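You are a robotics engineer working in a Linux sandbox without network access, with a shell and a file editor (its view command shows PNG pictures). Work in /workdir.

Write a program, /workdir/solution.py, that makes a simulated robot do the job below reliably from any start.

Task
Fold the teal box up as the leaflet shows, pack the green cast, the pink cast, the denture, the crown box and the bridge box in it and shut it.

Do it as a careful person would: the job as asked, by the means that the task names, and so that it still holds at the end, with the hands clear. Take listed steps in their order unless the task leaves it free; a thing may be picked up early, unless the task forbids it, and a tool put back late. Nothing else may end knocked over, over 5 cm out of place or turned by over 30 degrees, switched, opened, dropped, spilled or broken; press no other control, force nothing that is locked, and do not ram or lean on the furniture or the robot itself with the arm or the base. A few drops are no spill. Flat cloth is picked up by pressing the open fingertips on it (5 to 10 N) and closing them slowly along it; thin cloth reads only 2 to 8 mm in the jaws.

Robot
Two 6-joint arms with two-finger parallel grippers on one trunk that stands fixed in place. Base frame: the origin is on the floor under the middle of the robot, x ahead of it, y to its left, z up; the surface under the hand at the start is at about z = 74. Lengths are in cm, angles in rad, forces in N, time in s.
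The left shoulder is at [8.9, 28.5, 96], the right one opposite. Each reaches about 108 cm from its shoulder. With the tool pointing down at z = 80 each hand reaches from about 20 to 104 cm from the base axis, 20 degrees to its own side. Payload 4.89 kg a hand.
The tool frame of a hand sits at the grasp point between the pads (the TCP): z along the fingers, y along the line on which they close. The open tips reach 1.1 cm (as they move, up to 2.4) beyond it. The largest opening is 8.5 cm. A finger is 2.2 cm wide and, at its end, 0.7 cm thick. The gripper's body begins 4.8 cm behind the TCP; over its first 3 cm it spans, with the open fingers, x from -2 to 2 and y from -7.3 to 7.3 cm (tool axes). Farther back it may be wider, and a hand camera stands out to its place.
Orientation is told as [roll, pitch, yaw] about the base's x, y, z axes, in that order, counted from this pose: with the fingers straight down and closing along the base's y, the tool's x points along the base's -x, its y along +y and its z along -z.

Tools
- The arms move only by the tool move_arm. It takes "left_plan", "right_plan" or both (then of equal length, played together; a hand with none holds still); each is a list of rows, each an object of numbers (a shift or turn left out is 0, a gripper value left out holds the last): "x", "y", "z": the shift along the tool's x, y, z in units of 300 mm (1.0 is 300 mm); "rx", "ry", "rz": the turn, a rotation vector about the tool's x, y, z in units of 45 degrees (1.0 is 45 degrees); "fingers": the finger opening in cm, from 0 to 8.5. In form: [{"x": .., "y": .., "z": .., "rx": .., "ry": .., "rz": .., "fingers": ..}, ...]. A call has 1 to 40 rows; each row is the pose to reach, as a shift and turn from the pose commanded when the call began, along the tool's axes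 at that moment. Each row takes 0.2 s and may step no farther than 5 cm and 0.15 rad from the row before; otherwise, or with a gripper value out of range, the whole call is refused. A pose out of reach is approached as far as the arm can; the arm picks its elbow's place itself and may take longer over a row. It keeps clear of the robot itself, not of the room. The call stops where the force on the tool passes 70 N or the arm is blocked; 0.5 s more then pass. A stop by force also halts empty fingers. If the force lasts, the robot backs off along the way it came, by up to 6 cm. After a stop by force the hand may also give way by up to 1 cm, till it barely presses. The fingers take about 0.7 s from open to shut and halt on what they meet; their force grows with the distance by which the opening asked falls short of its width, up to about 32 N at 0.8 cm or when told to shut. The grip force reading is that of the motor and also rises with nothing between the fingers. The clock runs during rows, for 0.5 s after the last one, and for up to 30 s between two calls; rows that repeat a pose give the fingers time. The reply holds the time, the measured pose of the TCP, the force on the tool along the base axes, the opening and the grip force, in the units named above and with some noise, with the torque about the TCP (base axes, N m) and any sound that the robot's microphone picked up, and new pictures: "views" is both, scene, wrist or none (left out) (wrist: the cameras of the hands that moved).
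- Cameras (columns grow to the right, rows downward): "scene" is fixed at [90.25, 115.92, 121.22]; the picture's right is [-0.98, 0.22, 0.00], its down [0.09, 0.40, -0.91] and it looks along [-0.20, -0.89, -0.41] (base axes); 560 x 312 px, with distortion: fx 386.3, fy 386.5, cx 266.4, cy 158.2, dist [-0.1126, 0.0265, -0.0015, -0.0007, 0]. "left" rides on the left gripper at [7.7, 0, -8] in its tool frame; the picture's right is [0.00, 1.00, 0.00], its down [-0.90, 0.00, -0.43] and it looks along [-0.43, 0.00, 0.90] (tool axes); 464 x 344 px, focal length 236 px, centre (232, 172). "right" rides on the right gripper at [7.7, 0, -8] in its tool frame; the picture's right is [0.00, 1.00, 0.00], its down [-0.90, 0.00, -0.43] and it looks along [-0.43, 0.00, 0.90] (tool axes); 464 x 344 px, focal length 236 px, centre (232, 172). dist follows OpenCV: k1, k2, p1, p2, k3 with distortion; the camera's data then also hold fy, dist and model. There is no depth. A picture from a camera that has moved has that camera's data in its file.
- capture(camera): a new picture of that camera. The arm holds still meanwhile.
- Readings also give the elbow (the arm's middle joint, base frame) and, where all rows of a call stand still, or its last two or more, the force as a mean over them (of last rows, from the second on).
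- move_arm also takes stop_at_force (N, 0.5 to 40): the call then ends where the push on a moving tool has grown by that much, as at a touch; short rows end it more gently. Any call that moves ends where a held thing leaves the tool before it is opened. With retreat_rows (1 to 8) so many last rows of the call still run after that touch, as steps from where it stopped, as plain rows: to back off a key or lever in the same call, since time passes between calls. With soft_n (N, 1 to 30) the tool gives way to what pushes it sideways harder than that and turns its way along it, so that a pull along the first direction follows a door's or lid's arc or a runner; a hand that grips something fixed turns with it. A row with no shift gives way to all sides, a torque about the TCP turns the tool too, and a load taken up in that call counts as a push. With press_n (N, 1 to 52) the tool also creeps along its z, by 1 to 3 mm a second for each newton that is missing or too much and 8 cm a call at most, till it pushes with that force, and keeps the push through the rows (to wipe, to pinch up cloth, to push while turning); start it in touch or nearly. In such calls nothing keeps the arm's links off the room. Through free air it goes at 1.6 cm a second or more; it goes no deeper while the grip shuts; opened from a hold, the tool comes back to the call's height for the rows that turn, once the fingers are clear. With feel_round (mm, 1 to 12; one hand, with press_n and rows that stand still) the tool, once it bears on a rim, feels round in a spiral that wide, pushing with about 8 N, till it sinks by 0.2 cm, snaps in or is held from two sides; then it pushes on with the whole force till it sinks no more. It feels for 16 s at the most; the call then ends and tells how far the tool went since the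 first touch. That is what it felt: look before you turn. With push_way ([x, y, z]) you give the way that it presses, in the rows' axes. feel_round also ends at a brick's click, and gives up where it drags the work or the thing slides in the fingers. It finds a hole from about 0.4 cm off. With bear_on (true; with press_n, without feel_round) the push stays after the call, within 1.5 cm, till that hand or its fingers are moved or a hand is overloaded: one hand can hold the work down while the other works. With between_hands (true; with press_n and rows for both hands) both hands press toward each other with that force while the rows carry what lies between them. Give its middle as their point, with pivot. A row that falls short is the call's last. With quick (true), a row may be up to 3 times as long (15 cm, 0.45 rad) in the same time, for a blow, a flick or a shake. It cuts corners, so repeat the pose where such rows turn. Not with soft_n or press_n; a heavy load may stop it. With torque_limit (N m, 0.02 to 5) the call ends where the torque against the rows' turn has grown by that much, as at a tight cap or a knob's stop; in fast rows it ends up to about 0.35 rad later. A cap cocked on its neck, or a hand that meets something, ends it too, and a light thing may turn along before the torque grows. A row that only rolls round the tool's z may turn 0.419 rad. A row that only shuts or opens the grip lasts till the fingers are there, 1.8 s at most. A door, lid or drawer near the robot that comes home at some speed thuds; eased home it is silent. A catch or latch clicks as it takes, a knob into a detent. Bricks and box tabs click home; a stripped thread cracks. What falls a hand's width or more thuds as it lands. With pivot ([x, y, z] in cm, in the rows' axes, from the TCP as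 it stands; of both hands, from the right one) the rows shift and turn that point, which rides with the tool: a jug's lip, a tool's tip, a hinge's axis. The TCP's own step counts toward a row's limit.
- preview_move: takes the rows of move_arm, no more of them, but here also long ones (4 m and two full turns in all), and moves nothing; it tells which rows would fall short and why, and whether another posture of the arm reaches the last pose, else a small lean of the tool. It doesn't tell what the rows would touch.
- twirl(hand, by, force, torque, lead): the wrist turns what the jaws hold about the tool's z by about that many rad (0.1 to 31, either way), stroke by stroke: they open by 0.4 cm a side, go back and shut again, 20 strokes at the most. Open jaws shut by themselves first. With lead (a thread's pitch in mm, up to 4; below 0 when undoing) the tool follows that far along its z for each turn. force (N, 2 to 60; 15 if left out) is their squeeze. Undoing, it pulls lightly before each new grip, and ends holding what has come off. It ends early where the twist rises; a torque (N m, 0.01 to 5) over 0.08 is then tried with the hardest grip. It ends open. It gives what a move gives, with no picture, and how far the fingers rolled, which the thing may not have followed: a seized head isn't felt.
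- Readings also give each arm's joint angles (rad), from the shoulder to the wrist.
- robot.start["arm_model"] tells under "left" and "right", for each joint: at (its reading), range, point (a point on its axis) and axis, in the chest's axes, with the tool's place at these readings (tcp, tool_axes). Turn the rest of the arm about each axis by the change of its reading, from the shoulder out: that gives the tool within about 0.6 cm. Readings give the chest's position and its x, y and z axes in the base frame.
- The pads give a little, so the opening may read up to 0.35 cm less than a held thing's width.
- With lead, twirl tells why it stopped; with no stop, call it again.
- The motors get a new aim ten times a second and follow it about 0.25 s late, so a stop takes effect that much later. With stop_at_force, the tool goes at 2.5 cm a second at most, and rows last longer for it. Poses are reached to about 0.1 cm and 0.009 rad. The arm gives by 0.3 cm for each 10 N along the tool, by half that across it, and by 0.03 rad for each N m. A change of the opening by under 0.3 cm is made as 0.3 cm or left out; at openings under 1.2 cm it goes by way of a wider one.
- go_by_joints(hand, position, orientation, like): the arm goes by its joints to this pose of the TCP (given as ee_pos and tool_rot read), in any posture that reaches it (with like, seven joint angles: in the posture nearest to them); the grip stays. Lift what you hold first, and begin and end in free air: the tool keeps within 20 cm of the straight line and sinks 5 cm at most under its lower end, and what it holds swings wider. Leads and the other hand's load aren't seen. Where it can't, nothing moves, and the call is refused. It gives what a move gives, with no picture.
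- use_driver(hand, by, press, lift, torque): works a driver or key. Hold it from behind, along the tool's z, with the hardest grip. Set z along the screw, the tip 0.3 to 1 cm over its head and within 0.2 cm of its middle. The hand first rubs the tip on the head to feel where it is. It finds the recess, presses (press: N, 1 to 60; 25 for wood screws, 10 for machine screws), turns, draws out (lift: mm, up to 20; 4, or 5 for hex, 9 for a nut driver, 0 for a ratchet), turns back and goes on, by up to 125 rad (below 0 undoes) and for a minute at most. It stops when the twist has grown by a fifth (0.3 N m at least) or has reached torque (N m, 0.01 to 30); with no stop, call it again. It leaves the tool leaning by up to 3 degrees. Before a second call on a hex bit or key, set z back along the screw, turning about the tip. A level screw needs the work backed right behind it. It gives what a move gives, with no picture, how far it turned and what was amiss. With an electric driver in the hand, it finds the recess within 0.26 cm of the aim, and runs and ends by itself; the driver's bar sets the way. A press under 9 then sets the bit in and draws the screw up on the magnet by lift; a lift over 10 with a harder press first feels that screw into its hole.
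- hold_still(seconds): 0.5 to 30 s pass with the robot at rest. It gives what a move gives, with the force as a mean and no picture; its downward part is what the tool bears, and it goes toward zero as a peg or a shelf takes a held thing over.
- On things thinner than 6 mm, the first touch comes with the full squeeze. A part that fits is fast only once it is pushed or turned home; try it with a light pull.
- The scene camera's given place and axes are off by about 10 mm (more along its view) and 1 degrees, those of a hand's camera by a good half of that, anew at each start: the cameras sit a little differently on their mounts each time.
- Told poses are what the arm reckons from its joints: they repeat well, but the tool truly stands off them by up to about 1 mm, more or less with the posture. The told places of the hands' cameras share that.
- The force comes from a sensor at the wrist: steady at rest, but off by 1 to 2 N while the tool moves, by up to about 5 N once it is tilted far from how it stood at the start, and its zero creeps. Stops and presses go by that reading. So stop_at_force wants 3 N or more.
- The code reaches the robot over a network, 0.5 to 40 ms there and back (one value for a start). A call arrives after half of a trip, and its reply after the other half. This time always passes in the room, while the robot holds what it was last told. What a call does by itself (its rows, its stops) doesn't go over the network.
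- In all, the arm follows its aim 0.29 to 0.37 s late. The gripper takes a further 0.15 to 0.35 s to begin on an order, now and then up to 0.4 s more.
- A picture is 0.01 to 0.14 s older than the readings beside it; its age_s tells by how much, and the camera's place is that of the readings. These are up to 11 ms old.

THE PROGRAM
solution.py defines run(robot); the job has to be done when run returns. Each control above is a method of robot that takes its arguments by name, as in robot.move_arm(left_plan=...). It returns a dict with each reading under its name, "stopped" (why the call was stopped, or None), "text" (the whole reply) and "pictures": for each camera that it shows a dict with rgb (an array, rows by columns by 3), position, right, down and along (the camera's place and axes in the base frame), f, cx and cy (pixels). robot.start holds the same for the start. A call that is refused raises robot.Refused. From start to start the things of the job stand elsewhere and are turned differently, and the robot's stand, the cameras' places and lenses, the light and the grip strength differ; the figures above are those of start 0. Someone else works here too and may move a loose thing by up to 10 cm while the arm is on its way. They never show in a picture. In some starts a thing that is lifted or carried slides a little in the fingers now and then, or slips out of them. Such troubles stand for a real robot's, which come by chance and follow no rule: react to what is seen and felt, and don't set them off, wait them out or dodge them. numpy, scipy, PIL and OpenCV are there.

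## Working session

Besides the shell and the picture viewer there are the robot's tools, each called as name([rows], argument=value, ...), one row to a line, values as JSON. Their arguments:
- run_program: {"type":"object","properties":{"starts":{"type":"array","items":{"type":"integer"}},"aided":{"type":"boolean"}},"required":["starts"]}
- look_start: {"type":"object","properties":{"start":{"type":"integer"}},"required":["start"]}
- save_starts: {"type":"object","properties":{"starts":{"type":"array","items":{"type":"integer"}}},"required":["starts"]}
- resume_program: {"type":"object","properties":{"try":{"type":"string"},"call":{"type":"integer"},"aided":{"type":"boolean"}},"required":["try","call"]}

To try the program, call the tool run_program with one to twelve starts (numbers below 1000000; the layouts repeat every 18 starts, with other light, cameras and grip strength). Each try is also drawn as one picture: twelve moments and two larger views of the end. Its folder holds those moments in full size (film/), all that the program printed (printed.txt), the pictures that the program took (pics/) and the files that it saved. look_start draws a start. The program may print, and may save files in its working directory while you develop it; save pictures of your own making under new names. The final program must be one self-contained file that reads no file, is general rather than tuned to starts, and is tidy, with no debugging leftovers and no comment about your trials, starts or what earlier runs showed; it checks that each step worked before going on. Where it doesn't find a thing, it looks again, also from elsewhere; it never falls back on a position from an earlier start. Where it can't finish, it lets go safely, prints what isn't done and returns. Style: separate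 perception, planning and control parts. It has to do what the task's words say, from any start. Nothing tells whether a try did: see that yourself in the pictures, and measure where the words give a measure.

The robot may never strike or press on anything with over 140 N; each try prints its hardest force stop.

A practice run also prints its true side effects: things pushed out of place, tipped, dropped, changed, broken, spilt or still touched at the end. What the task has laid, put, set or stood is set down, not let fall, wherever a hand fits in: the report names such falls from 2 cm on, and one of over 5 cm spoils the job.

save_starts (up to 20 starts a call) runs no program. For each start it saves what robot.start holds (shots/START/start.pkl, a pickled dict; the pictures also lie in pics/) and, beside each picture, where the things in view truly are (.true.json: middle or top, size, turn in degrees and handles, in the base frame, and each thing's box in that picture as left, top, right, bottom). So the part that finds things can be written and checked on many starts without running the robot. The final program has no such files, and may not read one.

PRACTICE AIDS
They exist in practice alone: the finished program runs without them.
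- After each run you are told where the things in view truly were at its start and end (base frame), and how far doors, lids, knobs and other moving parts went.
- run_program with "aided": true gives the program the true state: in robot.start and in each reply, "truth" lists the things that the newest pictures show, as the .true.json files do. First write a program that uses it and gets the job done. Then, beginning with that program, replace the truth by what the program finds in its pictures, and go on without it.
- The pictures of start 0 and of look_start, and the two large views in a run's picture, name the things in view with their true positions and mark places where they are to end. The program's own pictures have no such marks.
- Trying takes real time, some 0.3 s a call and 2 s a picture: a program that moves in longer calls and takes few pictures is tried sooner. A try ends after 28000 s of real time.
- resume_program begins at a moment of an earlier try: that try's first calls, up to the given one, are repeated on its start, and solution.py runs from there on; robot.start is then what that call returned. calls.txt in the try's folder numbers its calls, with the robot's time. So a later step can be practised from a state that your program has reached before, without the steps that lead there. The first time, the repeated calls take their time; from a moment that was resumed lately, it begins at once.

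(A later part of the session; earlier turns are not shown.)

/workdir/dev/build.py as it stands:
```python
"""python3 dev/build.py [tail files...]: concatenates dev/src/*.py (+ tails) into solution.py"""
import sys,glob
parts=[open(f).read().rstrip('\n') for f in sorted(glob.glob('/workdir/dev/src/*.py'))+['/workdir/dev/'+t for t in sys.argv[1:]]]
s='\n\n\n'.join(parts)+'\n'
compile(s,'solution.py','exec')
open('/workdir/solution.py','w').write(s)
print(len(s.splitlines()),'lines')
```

```bash
cd /workdir && cat dev/src/f_job.py
```

```text
# ======================================================================================
# The job
# ======================================================================================

class Carrier:
    """Takes the things from place to place."""

    HOVER = 11.0

    def __init__(self, hands, lookout):
        self.hands, self.lookout = hands, lookout

    def park(self, name, route):
        """Sets a thing down clear of the box's route; tells whether that worked."""
        def plan(thing):
            return plan_parking(thing, route, self.lookout.bench, self.lookout.others(name))

        return any(self.bring(name, plan) for _ in range(5))

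    def pack(self, name):
        """Sets a thing in its place in the box; each new attempt allows it to be farther off.

        One that lies in the box where the fingers can't get at it stays there.
        """
        def plan(thing):
            return plan_packing(thing, self.lookout.box, self.lookout.others(name))

        for allowed in (0.45, 0.55, 0.65, 0.8, 1.0, 1.3, 2.0, 3.0):
            if plan(self.lookout.things[name]) is None and not self.park(name, [self.lookout.box]):
                break
            arrived = self.bring(name, plan, prop=0.7 if allowed < 1.0 else 2.7)
            if arrived and misplacement(self.lookout.things[name], self.lookout.box) < allowed:
                return
        if not is_inside(self.lookout.things[name], self.lookout.box):
            raise Failure(f"the {name} could not be packed")

    def bring(self, name, plan, prop=np.inf):
        """Takes a thing and sets it down as planned; tells whether that worked.

        A thing that touches down higher than prop, or whose box has gone, is put back on the table.
        """
        lookout = self.lookout
        transfer = self.approach(name, plan)
        if transfer is None:
            return False
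        hand, goal = transfer.hand, lookout.things[name].moved(transfer.leave @ inverse(transfer.take))
        carried = self.take(name, transfer) and self.carry(name, transfer)
        box_gone = carried and is_inside(goal, lookout.box) and not lookout.has_box_stayed(lookout.view(hand))
        arrived = carried and not box_gone and self.set_down(transfer) < prop and self.is_loaded(hand)
        if not arrived and self.is_loaded(hand):
            self.put_back(name, transfer)
        self.let_go(transfer)
        if arrived:
            lookout.things[name] = goal
        if box_gone:
            lookout.find_box_again()
        elif arrived and is_inside(goal, lookout.box):
            lookout.look_into_box(hand)
        else:
            self.look_for(name, hand)
        return arrived

    def obstacles(self, name):
        return list_obstacles(self.lookout.box, self.lookout.bench, self.lookout.others(name))

    def look_for(self, name, hand):
        lookout = self.lookout
        if not lookout.spot(name, [lookout.view(hand)]):
            lookout.search(name)
        if is_inside(lookout.things[name], lookout.box):
            lookout.look_into_box(hand)

    def approach(self, name, plan):
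        """Gets a hand over a thing and sees from there that it still lies as it did."""
        for looks_left in (4, 3, 2, 1, 0):
            thing = self.lookout.things[name]
            transfer = plan(thing)
            if transfer is None:
                return None
            hand, (hover, _) = transfer.hand, backed_off((transfer.take, None), self.HOVER)
            self.lookout.give_room(hand)
            self.hands.travel(hand, hover, WIDE_OPEN)
            if not is_inside(thing, self.lookout.box):
                self.look_for(name, hand)
            seen = self.lookout.things[name]
            take = thing.motion_to(seen) @ transfer.take
            plan_holds = seen.on_edge == thing.on_edge or not looks_left
            if plan_holds and is_near(self.hands.aim[hand], backed_off((take, None), self.HOVER)[0]):
                return replace(transfer, take=take)
        return None

    def is_loaded(self, hand):
        return self.hands.gap[hand] == 0 and self.hands.opening(hand) > 1.5

    def take(self, name, transfer):
        hands, hand = self.hands, transfer.hand
        around = (transfer.take, min(transfer.width + transfer.play, WIDE_OPEN))
        hands.move(hand, [backed_off(around, 8)] * 2 + [backed_off(around, 5.5)] * 2)
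        if not hands.creep({hand: [around]}) or self.lookout.has_gone(name, hand):
            return False
        hands.set_gap(hand, 0.0)
        if abs(hands.opening(hand) - transfer.width) < transfer.tolerance:
            return True
        hands.set_gap(hand, around[1])
        return False

    def carry(self, name, transfer):
        """Tells whether the thing got to above its goal."""
        hands, hand = self.hands, transfer.hand
        way = plan_carry(transfer, self.lookout.bench, self.obstacles(name))
        if not hands.follow({hand: way}, CARRYING, carrying=True):
            hands.wait(1)
        if not self.is_loaded(hand):
            print(f"The {name} has slipped out of the fingers.")
            thing = self.lookout.things[name]
            self.lookout.things[name] = replace(thing.moved(hands.where(hand) @ inverse(transfer.take)), z=TABLE)
        return is_near(hands.where(hand), way[-1][0]) and self.is_loaded(hand)

    def set_down(self, transfer):
        """Lowers the hand till its load touches; tells how far above the planned height that was."""
        hands, hand = self.hands, transfer.hand
        here = hands.aim[hand]
        lowest = transfer.leave if is_near(at_level(here, transfer.leave), transfer.leave) else here
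        hands.creep({hand: [(shifted(at_level(lowest, transfer.leave), -0.3 * Z), None)]}, 3.5)
        hands.aim[hand] = hands.where(hand)
        return (hands.where(hand) - transfer.leave)[2, 3]

    def put_back(self, name, transfer):
        """Sets a load down where the hand is, if the table is free there, or else where it was taken."""
        back = replace(transfer, take=self.hands.aim[transfer.hand], leave=transfer.take, lift=3.0)
        if is_over_obstacle(back.take[:3, 3], self.obstacles(name)):
            self.carry(name, back)
        self.set_down(back)

    def let_go(self, transfer):
        hands, hand = self.hands, transfer.hand
        hands.set_gap(hand, min(max(hands.opening(hand), transfer.width) + 0.8, WIDE_OPEN))
        here = (hands.aim[hand], None)
        hands.move(hand, [backed_off(here, 7), (backed_off(here, self.HOVER)[0], WIDE_OPEN)] + [(None, None)] * 2)


class Slider:
    """Slides the flat blank over the table under pressing fingertips."""

    HOVER = 26.0

    def __init__(self, hands, lookout):
        self.hands, self.lookout = hands, lookout

    def slide(self, goal, slack):
        """Brings the blank to a place, stage by stage, to within some cm and twice as many degrees."""
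        for _ in range(10):
            blank = self.lookout.box
            to_turn = abs(wrap(goal.yaw - blank.yaw))
            if np.hypot(goal.x - blank.x, goal.y - blank.y) < slack and to_turn < 2 * slack:
                return
            self.stage(blank, blank_between(blank, goal, 1 / np.ceil(max(to_turn, 1) / 50)))
        raise Failure("the blank could not be slid to the work place")

    def stage(self, blank, goal):
        hands, lookout = self.hands, self.lookout
        points = plan_press_points(blank, goal)

        def ways(box, *heights):
            return {hand: placed(box.frame, [above(point, z) for z in heights]) for hand, point in points.items()}

        if len(points) == 1:
            lookout.give_room(*points)
        hands.move_both({hand: plan_travel(hand, hands.aim[hand], *way[0])
                         for hand, way in ways(blank, self.HOVER).items()})
        lookout.follow_blank(points, blank)
        if not is_near(lookout.box.frame, blank.frame):
            return
        blank = lookout.box
        hands.move_both(ways(blank, 4))
        if hands.creep(ways(blank, 0.3)):
            boxes = plan_drag(blank, goal, points)
            hands.drag({hand: [ways(box, -0.2)[hand][0] for box in boxes[:1] * 5 + boxes + boxes[-1:]]
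                        for hand in points}, 14)
            blank = boxes[-1]
        hands.move_both(ways(blank, 1), SLOW)
        hands.move_both(ways(blank, self.HOVER))
        lookout.follow_blank(points, blank)


class Folder:
    """Folds the box and shuts it; ways are given in the box frame."""

    def __init__(self, hands, lookout):
        self.hands, self.lookout = hands, lookout

    def angle(self, name):
        return self.lookout.box.angles.get(name, 0.0)

    def expect(self, angles):
        self.lookout.box = self.lookout.box.folded(angles)

    def at_box(self, ways):
        return {hand: placed(self.lookout.box.frame, way) for hand, way in ways.items()}

    def move(self, **ways):
        self.hands.move_both(self.at_box(ways))

    def work(self, step=SLOW, **ways):
        self.hands.move_both(self.at_box(ways), step, free=False)

    def withdraw(self, first):
        """Both hands rise from the box, one after the other, and go to where they see it."""
        for hand in (first, OTHER[first]):
            self.hands.follow({hand: [(shifted(self.hands.aim[hand], 3 * Z), None)]})
        self.hands.move_both({hand: [(shifted(aim, excess(TABLE + 15, aim[2, 3]) * Z), None),
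                                     self.lookout.standby(hand), (None, None)]
                              for hand, aim in self.hands.aim.items()})

    def until(self, done, action, hand, ranges, task):
        """Repeats an action of a hand until a look at the box shows that it has worked."""
        for attempt in range(4):
            try:
                action(attempt)
            except Failure as trouble:
                print(f"Trouble while trying to {task}: {trouble}.")
                self.hands.release()
            self.withdraw(hand)
            self.lookout.look_at_box(ranges)
            if done():
                return
        raise Failure(f"could not {task}")

    def hold_down(self, holder, holding, **starts):
        """A hand bears on the box's floor; the other one may come down to a start at the same time."""
        self.move(**{holder: [above(holding, 13), above(holding, 6.5)]},
                  **{hand: [above(start, 6.5)] for hand, start in starts.items()})
        ways = {hand: [above(start, 0.3)] for hand, start in {holder: holding, **starts}.items()}
        if not self.hands.creep(self.at_box(ways), 10):
            raise Failure("something is under the fingers")
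        self.hands.press(holder, 30, bear_on=True)

    def come_down(self, hand, start, holding):
        """One hand comes to the start of its way while the other one holds the box down."""
        self.move(**{hand: [above(start, 13)]})
        self.hold_down(OTHER[hand], holding, **{hand: start})

    def scoop(self, hand, edge, holding):
        """Feels for the table and for a flat panel's edge, and gets the fingers under the panel."""
        frame, start = self.lookout.box.frame, plan_bite(edge, -0.7)
        self.come_down(hand, start, holding)
        self.hands.press(hand, 4)
        level = (self.hands.where(hand) - frame @ start[0])[2, 3] - 0.15

        def skim(way):
            self.work(**{hand: [above(waypoint, level) for waypoint in way]})

        skim([plan_bite(edge, -0.5)] * 3)
        unloaded, outward = self.hands.force(hand), frame[:3, :3] @ vec(*edge.outward, 0)
        for bite in steps(0.2, 1.2, 0.25):
            skim([plan_bite(edge, bite)] * 3)
            push = (self.hands.force(hand) - unloaded) @ outward
            if push > 1.5:
                bite += (6 - push) / 20
                break
        skim(plan_scoop(edge, bite))

    # ---- The steps of the leaflet ----

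    def fold(self):
        self.lookout.calibrate([self.lookout.view(hand) for hand in SIDE])
        for hand in ("right", "left"):
            self.fold_side(hand)
        for hand in ("right", "left"):
            self.fold_ear(hand, "front")
        self.raise_front()
        self.roll_front()
        for hand in ("right", "left"):
            self.fold_ear(hand, "back")
        self.fold_wings()
        self.fold_flap()

    def fold_side(self, hand):
        """The side is laid almost flat on the floor, so that it springs back to upright."""
        name, holding = f"{hand} side", plan_hold(OTHER[hand], -SIDE[hand] * 4, 0, 12)

        def action(attempt):
            first = 20 if self.angle(name) < 28 else self.angle(name) - 20
            way = plan_side(hand, first, 160 + 3 * attempt)
            if self.angle(name) < 28:
                self.scoop(hand, side_edge(hand), holding)
            else:
                self.come_down(hand, beside(way[0], SIDE[hand] * 2, 0, 0), holding)
            self.work(FAST, **{hand: way})
            self.hands.wait(6)
            self.work(FAST, **{hand: plan_side(hand, 152, 72)})
            self.expect({f"{hand} {end} ear": -35 for end in ("front", "back")})

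        self.until(lambda: self.angle(name) > 84, action, hand, {name: (0, 108)}, f"fold the {name}")

    def fold_ear(self, hand, end):
        name = f"{hand} {end} ear"
        holding = plan_hold(OTHER[hand], -SIDE[hand] * 4, 2.5 if end == "front" else -0.5, 10, gap=6)

        def action(_):
            way = plan_ear(hand, end, -60, 150)
            self.come_down(hand, way[0], holding)
            self.work(**{hand: way})
            self.hands.wait(5)
            self.work(FAST, **{hand: plan_ear(hand, end, 140, 60)})

        self.until(lambda: self.angle(name) > 66, action, hand,
                   {f"{hand} side": (66, 102), name: (-42, 90)}, f"fold the {name}")
        self.expect({name: 86})

    def raise_front(self):
        def action(_):
            self.scoop("right", FRONT_EDGE, FRONT_HOLD)
            self.work(right=plan_front(16, 99))
            self.hands.wait(2)
            way = plan_front(94, 45, 8)
            self.work(right=way + [beside(way[-1], 0, -3, 0)])

        self.until(lambda: self.angle("front wall") > 25, action, "right",
                   {"front wall": (0, 90), "inner wall": (0, 24)}, "raise the front wall")

    def roll_front(self):
        """Rolls the inner wall over the ears and locks it."""
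        def action(_):
            way = plan_roll(45, 140)
            start = beside(way[0], 0, -3, 0)
            self.come_down("right", start, FRONT_HOLD)
            self.work(right=[start] + way)
            way = plan_roll(145, 250)
            for index in range(0, len(way), 2):
                self.work(right=way[index:index + 2])
                if np.linalg.norm(self.hands.force("right")) > 30:
                    raise Failure("the inner wall is jammed")
            self.lock_front()
            self.expect({"wall top": 92, "inner wall": 88, **{name: 90 for name in self.lookout.box.angles
                                                              if name.endswith(("side", "ear"))}})

        self.until(lambda: abs(self.angle("front wall") - 90) < 8 and self.hands.clicks > 0, action, "right",
                   {"front wall": (30, 96)}, "lock the front wall")

    def lock_front(self):
        """Squeezes the double wall at its foot and presses on its top till the tabs click home."""
        top = on_wall_top(0)
        over = (above(top, 1.7)[0], 3.0)
        for _ in range(3):
            self.work(FAST, right=[astride_front(3.0, 1.7)] + [astride_front(3.0, 0.65)] * 2)
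            self.work(FAST, right=[astride_front(1.9, 0.6)] * 4 + [astride_front(0.0, 0.6)] * 12)
            self.hands.set_gap("right", 3.0)
            self.move(right=[over] + [above(top, 1.7)] * 4 + [above(top, 0.4)])
            for newtons in (8, 15, 28):
                self.hands.press("right", newtons)
            self.hands.wait(2)
            if self.hands.clicks:
                return
            self.move(right=[above(top, 1.7)] + [over] * 4 + [astride_front(3.0, 6.5)])

    def fold_wings(self):
        """The left hand raises the lid by its left wing and holds it while the right wing is folded."""
        holding = plan_hold("right", 3.5, -0.5, 18, gap=6)

        def twist(hand, first, last):
            self.work(**{hand: [pinch_wing(hand, angle) for angle in (*steps(first, last, 6), *[last] * 6)]})
            self.work(FAST, **{hand: [pinch_wing(hand, angle) for angle in steps(last, 50, 10)]})

        def action(_):
            twist("left", self.raise_lid(holding), 120)
            self.hands.lift("right", 4)
            astride = pinch_wing("right", self.angle("right wing"), 4.0)
            self.move(right=[above(holding, 8), (beside(holding, 10, -2, 18)[0], 4.0),
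                             beside(backed_off(astride, 7), 3, 0, 0), backed_off(astride, 6), astride])
            self.hands.set_gap("right", 0.0)
            twist("right", self.angle("right wing"), 112)
            astride = pinch_wing("right", 50, 3.0)
            self.work(FAST, right=[astride] * 4 + [backed_off(astride, 8), plan_standby("right")])
            leaning = [{"back wall": angle, "lid": 2} for angle in steps(80, 52, 7)]
            astride = pinch_wing("left", 50, 3.0, leaning[-1])
            self.work(left=[pinch_wing("left", 50, 0.0, lid) for lid in leaning] + [astride] * 4)
            self.work(FAST, left=[backed_off(astride, 7)])
            self.expect({"left wing": 52, "right wing": 52})

        self.until(lambda: min(self.lookout.box.lid_slope, self.angle("left wing"), self.angle("right wing")) > 30,
                   action, "left", {**LEANING, "back wall": (0, 72), "left wing": (0, 84), "right wing": (0, 84)},
                   "fold the lid's wings")

    def raise_lid(self, holding):
        """Ends with the lid upright and its left wing pinched; tells the wing's angle."""
        slope, wing = self.lookout.box.lid_slope, self.angle("left wing")
        if slope < 25:
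            self.scoop("left", WING_EDGE, holding)
            self.work(left=plan_raise_lid(8, 92))
            self.work(left=[pinch_wing("left", 0, 4.6)] * 2 + [pinch_wing("left", 0)] * 6)
            return 0
        astride = pinch_wing("left", wing, 4.6, self.lookout.box.angles)
        self.move(left=[beside(backed_off(astride, 7), -8, 0, 3), backed_off(astride, 6)])
        self.hold_down("right", holding)
        self.work(left=[astride])
        self.hands.set_gap("left", 0.0)
        self.work(left=[pinch_wing("left", wing, 0.0, {"back wall": angle}) for angle in steps(slope, 86, 6)])
        return wing

    def fold_flap(self):
        holding = plan_hold("right", 3.5, -0.5, 25, gap=6)

        def action(_):
            lid = {name: self.angle(name) for name in ("back wall", "lid")}
            astride = pinch_flap({**lid, "flap": self.angle("flap")}, 6.0)
            self.move(left=[beside(astride, -14, -1, 5), beside(astride, -8, 0, 0)])
            self.hold_down("right", holding)
            self.work(left=[astride])
            self.hands.set_gap("left", 0.0)
            way = plan_flap(lid, self.angle("flap"), 108)
            self.work(left=way + way[-1:] * 6)
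            way = plan_flap(lid, 100, 50)
            astride = (way[-1][0], 3.0)
            self.work(FAST, left=way + [astride] * 4 + [backed_off(astride, 8)])

        self.until(lambda: self.angle("flap") > 30, action, "left", {"flap": (0, 84), **LEANING}, "fold the lid's flap")

    # ---- Shutting ----

    def shut(self):
        self.lookout.find_box_again()

        def action(_):
            self.sweep_lid()
            self.tuck_wings()
            self.tuck_flap()
            self.expect({name: 88 for name in ("back wall", *SHUT)})

        self.until(lambda: all(self.angle(name) > least for name, least in SHUT.items()), action, "right",
                   {name: (0, 90) for name in SHUT}, "shut the lid")

    def sweep_lid(self):
        """The left hand brings the lid over, and the right one takes hold of its right wing."""
        holding = on_wall_top(2, 32)
        way = plan_sweep(self.lookout.box.lid_slope - 7, 128)
        self.move(left=[beside(way[0], -18, 1, 12), beside(way[0], -10, 3, 4), beside(way[0], 0, 3, 1)],
                  right=[above(holding, 8), above(holding, 2)])
        self.work(right=[above(holding, 0.3)])
        self.hands.press("right", 12, bear_on=True)
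        self.work(2.5, left=way)
        self.hands.wait(3)
        self.work(left=plan_sweep(122, 113))
        self.hands.lift("right", 3)
        hook = cup_wing("right", 20, 35)
        self.move(right=[beside(holding, 10, -3, 6), beside(hook, 9, -2, 1), beside(hook, 4, 1, 0), hook,
                         cup_wing("right", 25, 35)])

    def tuck_wings(self):
        """Both hands squeeze the wings in and lower the lid till they are between the sides."""
        behind, hook = plan_sweep(113, 113)[0], cup_wing("left", 21, 35)
        self.move(left=[beside(behind, 0, 2, 1), beside(behind, -6, 4, 4), beside(hook, -5, 3, 3),
                        beside(hook, -3, 1, 0), hook, cup_wing("left", 25, 35)])
        self.work(GENTLE, **{hand: [cup_wing(hand, 25, fold) for fold in np.repeat(steps(45, 110, 10), 2)]
                             for hand in SIDE})
        self.work(**{hand: [cup_wing(hand, lid, 110) for lid in steps(25, 68, 3)] for hand in SIDE})

    def tuck_flap(self):
        """The left hand backs the box while the right one squeezes the flap in and presses the lid home."""
        loose, back = cup_wing("left", 68, 70), cup_back(68)
        self.work(FAST, left=[loose] * 3 + [backed_off(loose, 6)])
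        self.move(left=[beside(backed_off(back, 6), -3, 0, 4), backed_off(back, 3)])
        self.work(GENTLE, left=[back])
        loose, hook = cup_wing("right", 68, 70), cup_flap(60, 38)
        self.work(FAST, right=[loose] * 3 + [backed_off(loose, 6)])
        self.move(right=[beside(backed_off(hook, 6), 3, 0, 2), backed_off(hook, 3), hook])
        self.work(GENTLE, right=[cup_flap(65, fold) for fold in np.repeat(steps(50, 118, 10), 2)])
        self.work(GENTLE, right=[cup_flap(lid, 118) for lid in steps(65, 78, 2)])
        self.work(right=[cup_flap(78, fold) for fold in steps(100, 0, 20)])
        self.work(GENTLE, right=[cup_flap(lid, 0) for lid in (83, 87, 90, 90, 90)])
        self.move(left=[backed_off(back, 6), beside(backed_off(back, 6), -10, 0, 10)])
        self.hands.wait(3)


class Job:
    """The steps of the job in their order."""

    def __init__(self, robot):
        self.hands = Hands(robot)
        self.lookout = Lookout(self.hands)
        self.carrier = Carrier(self.hands, self.lookout)
        self.folder = Folder(self.hands, self.lookout)

    def make_room(self):
        """Brings the blank to where both hands reach it, and the things to its right."""
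        lookout, slider = self.lookout, Slider(self.hands, self.lookout)
        lookout.survey()
        goal = choose_work_place(lookout.bench)
        route = plan_blank_route(lookout.box, goal, lookout.bench)
        for _ in range(3):
            self.set_aside(route, lambda thing: is_in_the_way(thing, route))
            for place in route[1:]:
                slider.slide(place, 1.5 if place is goal else 4.0)
            self.set_aside([goal], lambda thing: is_in_the_way(thing, [goal]) or not is_at_hand(thing, goal))
            lookout.find_box_again()
            if is_near(lookout.box.frame, goal.frame):
                return
            route = [lookout.box, goal]
        raise Failure("the blank does not stay at the work place")

    def set_aside(self, route, misplaced):
        for _ in range(3 * len(KINDS)):
            things = [thing for thing in self.lookout.things.values() if misplaced(thing)]
            if not things:
                return
            nearest = min(things, key=lambda thing: min(stretch(hand, thing.place) for hand in SIDE))
            if not self.carrier.park(nearest.name, route):
                raise Failure(f"the {nearest.name} could not be set aside")
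        raise Failure("there is no room to fold the box")

    def unpacked(self):
        things, box = self.lookout.things, self.lookout.box
        return [name for name in KINDS if name not in things or not is_inside(things[name], box)]

    def pack(self):
        for _ in range(2 * len(KINDS)):
            if not self.unpacked():
                return
            self.carrier.pack(self.unpacked()[0])
        raise Failure("the things do not stay in the box")

    def stop_safely(self):
        """Sets down what a hand still carries and takes the hands away."""
        for hand in SIDE:
            if self.carrier.is_loaded(hand):
                self.hands.creep({hand: [(shifted(self.hands.aim[hand], -25 * Z), None)]}, 3.5)
        self.hands.release()
        for hand in SIDE:
            aim = self.hands.aim[hand]
            self.hands.follow({hand: [(shifted(aim, excess(TRAVEL_HEIGHT, aim[2, 3]) * Z), None)]}, SLOW)
```

View /workdir/v/in.png

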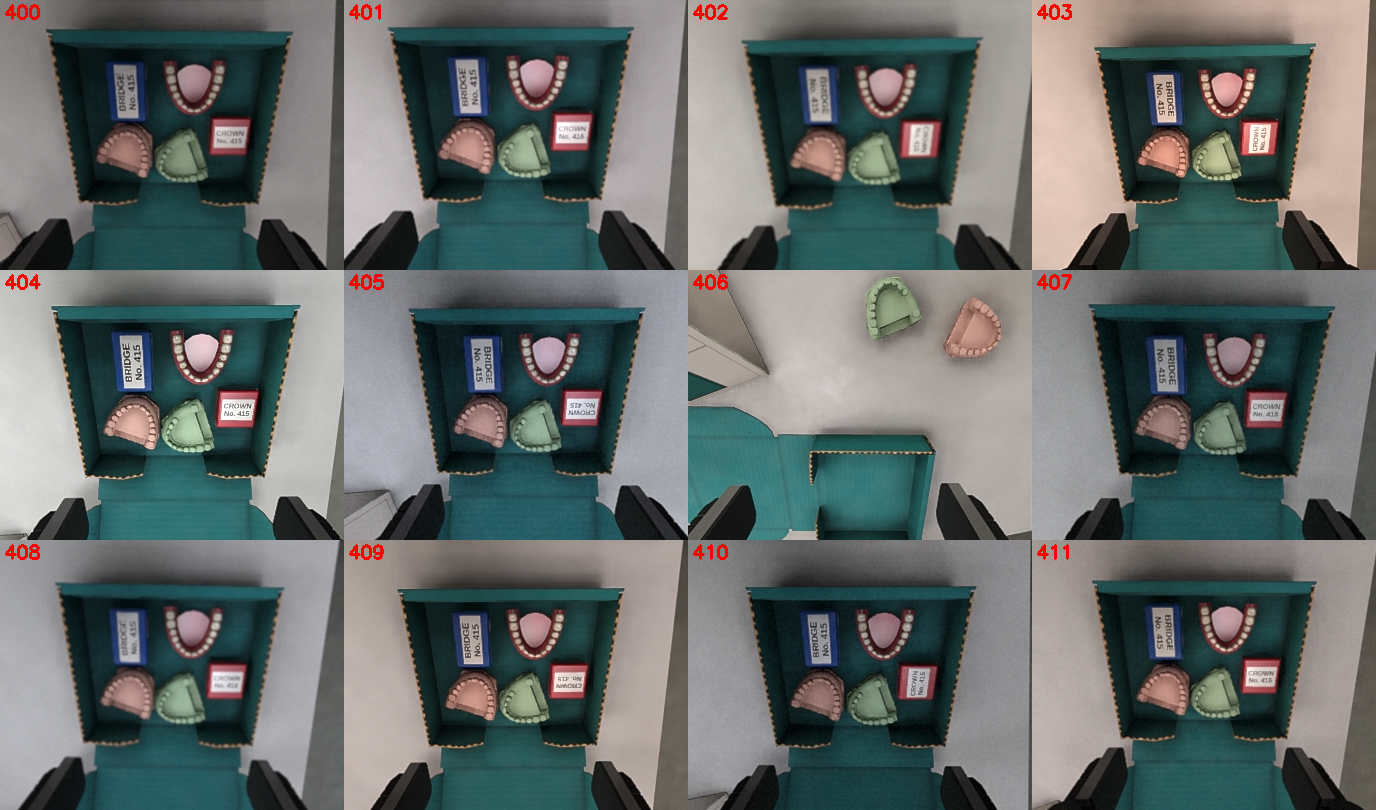

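View /workdir/v/end.png

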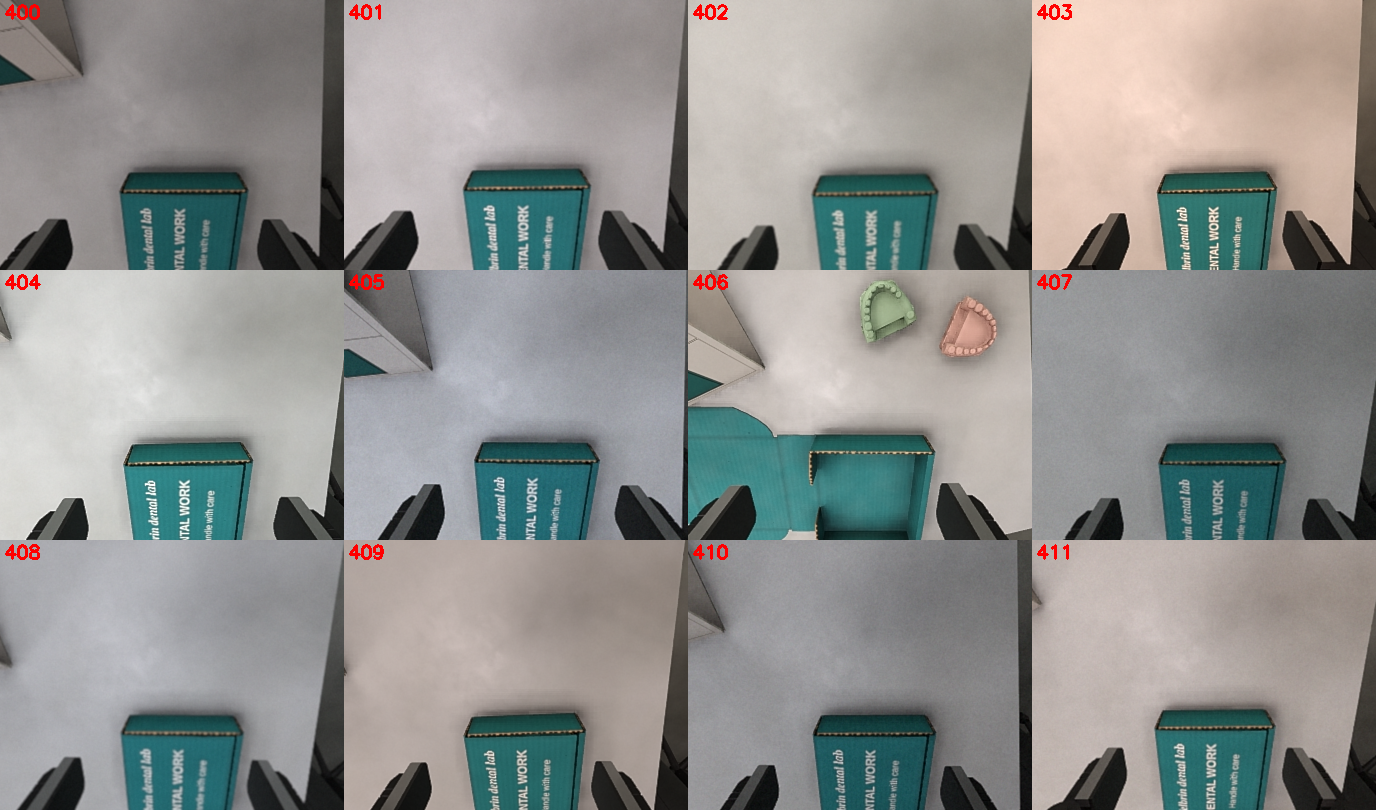

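View /workdir/runs/077_start406/film.png

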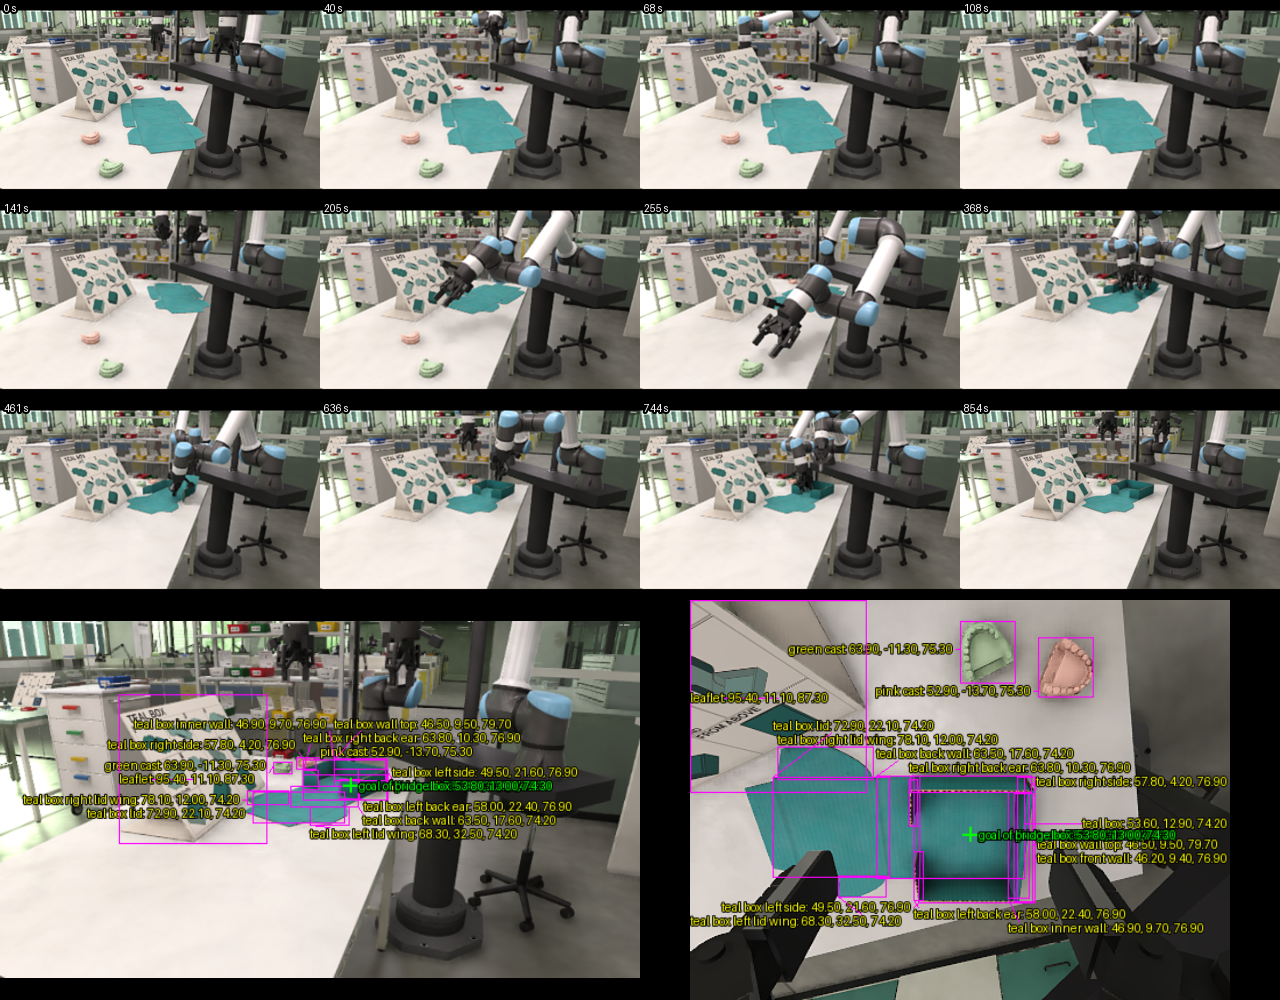

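```bash
cd /workdir; grep capture runs/077_start406/calls.txt | tail -14; cat dev/go.py; cat dev/_tail.py | head -120; cat dev/o.sh
```

```text
263 519.4 s capture
264 519.5 s capture
276 547.2 s capture
277 547.2 s capture
289 574.6 s capture
290 574.6 s capture
315 641.6 s capture
316 641.7 s capture
341 709.3 s capture
342 709.3 s capture
367 779.3 s capture
368 779.3 s capture
393 847.0 s capture
394 847.1 s capture
"""python3 dev/go.py [run_folder tag] [k=v ...] [extra.py]: dev build, optionally resuming at a mark"""
import sys,json,subprocess
a=[x for x in sys.argv[1:] if '=' not in x and not x.endswith('.py')]; t=''
if a:
    st=[m for m in map(json.loads,open(f'/workdir/runs/{a[0]}/marks.jsonl')) if m['tag']==a[1]][-1]; t+=f'STATE={st!r}\n'; print('resume runs/'+a[0],'call',st['n'])
for x in sys.argv[1:]:
    if '=' in x: k,v=x.split('='); t+=f'CFG[{k!r}]={v!r}\n'
open('/workdir/dev/_tail.py','w').write(t+'\n')
subprocess.run(['python3','/workdir/dev/build.py','aid.py','h.py','_tail.py']+[x for x in sys.argv[1:] if x.endswith('.py')])

#!/bin/bash
# dev/o.sh run_folder : compact log
sed -e 's/ z74.. tl0//' -e 's/  */ /g' -e 's/ M\[[^]]*\]//g' -e 's/\[ /[/g' -e 's/ \]/]/g' /workdir/runs/$1/out.txt | grep -v 'held thing left' | cut -c1-${2:-200}
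```

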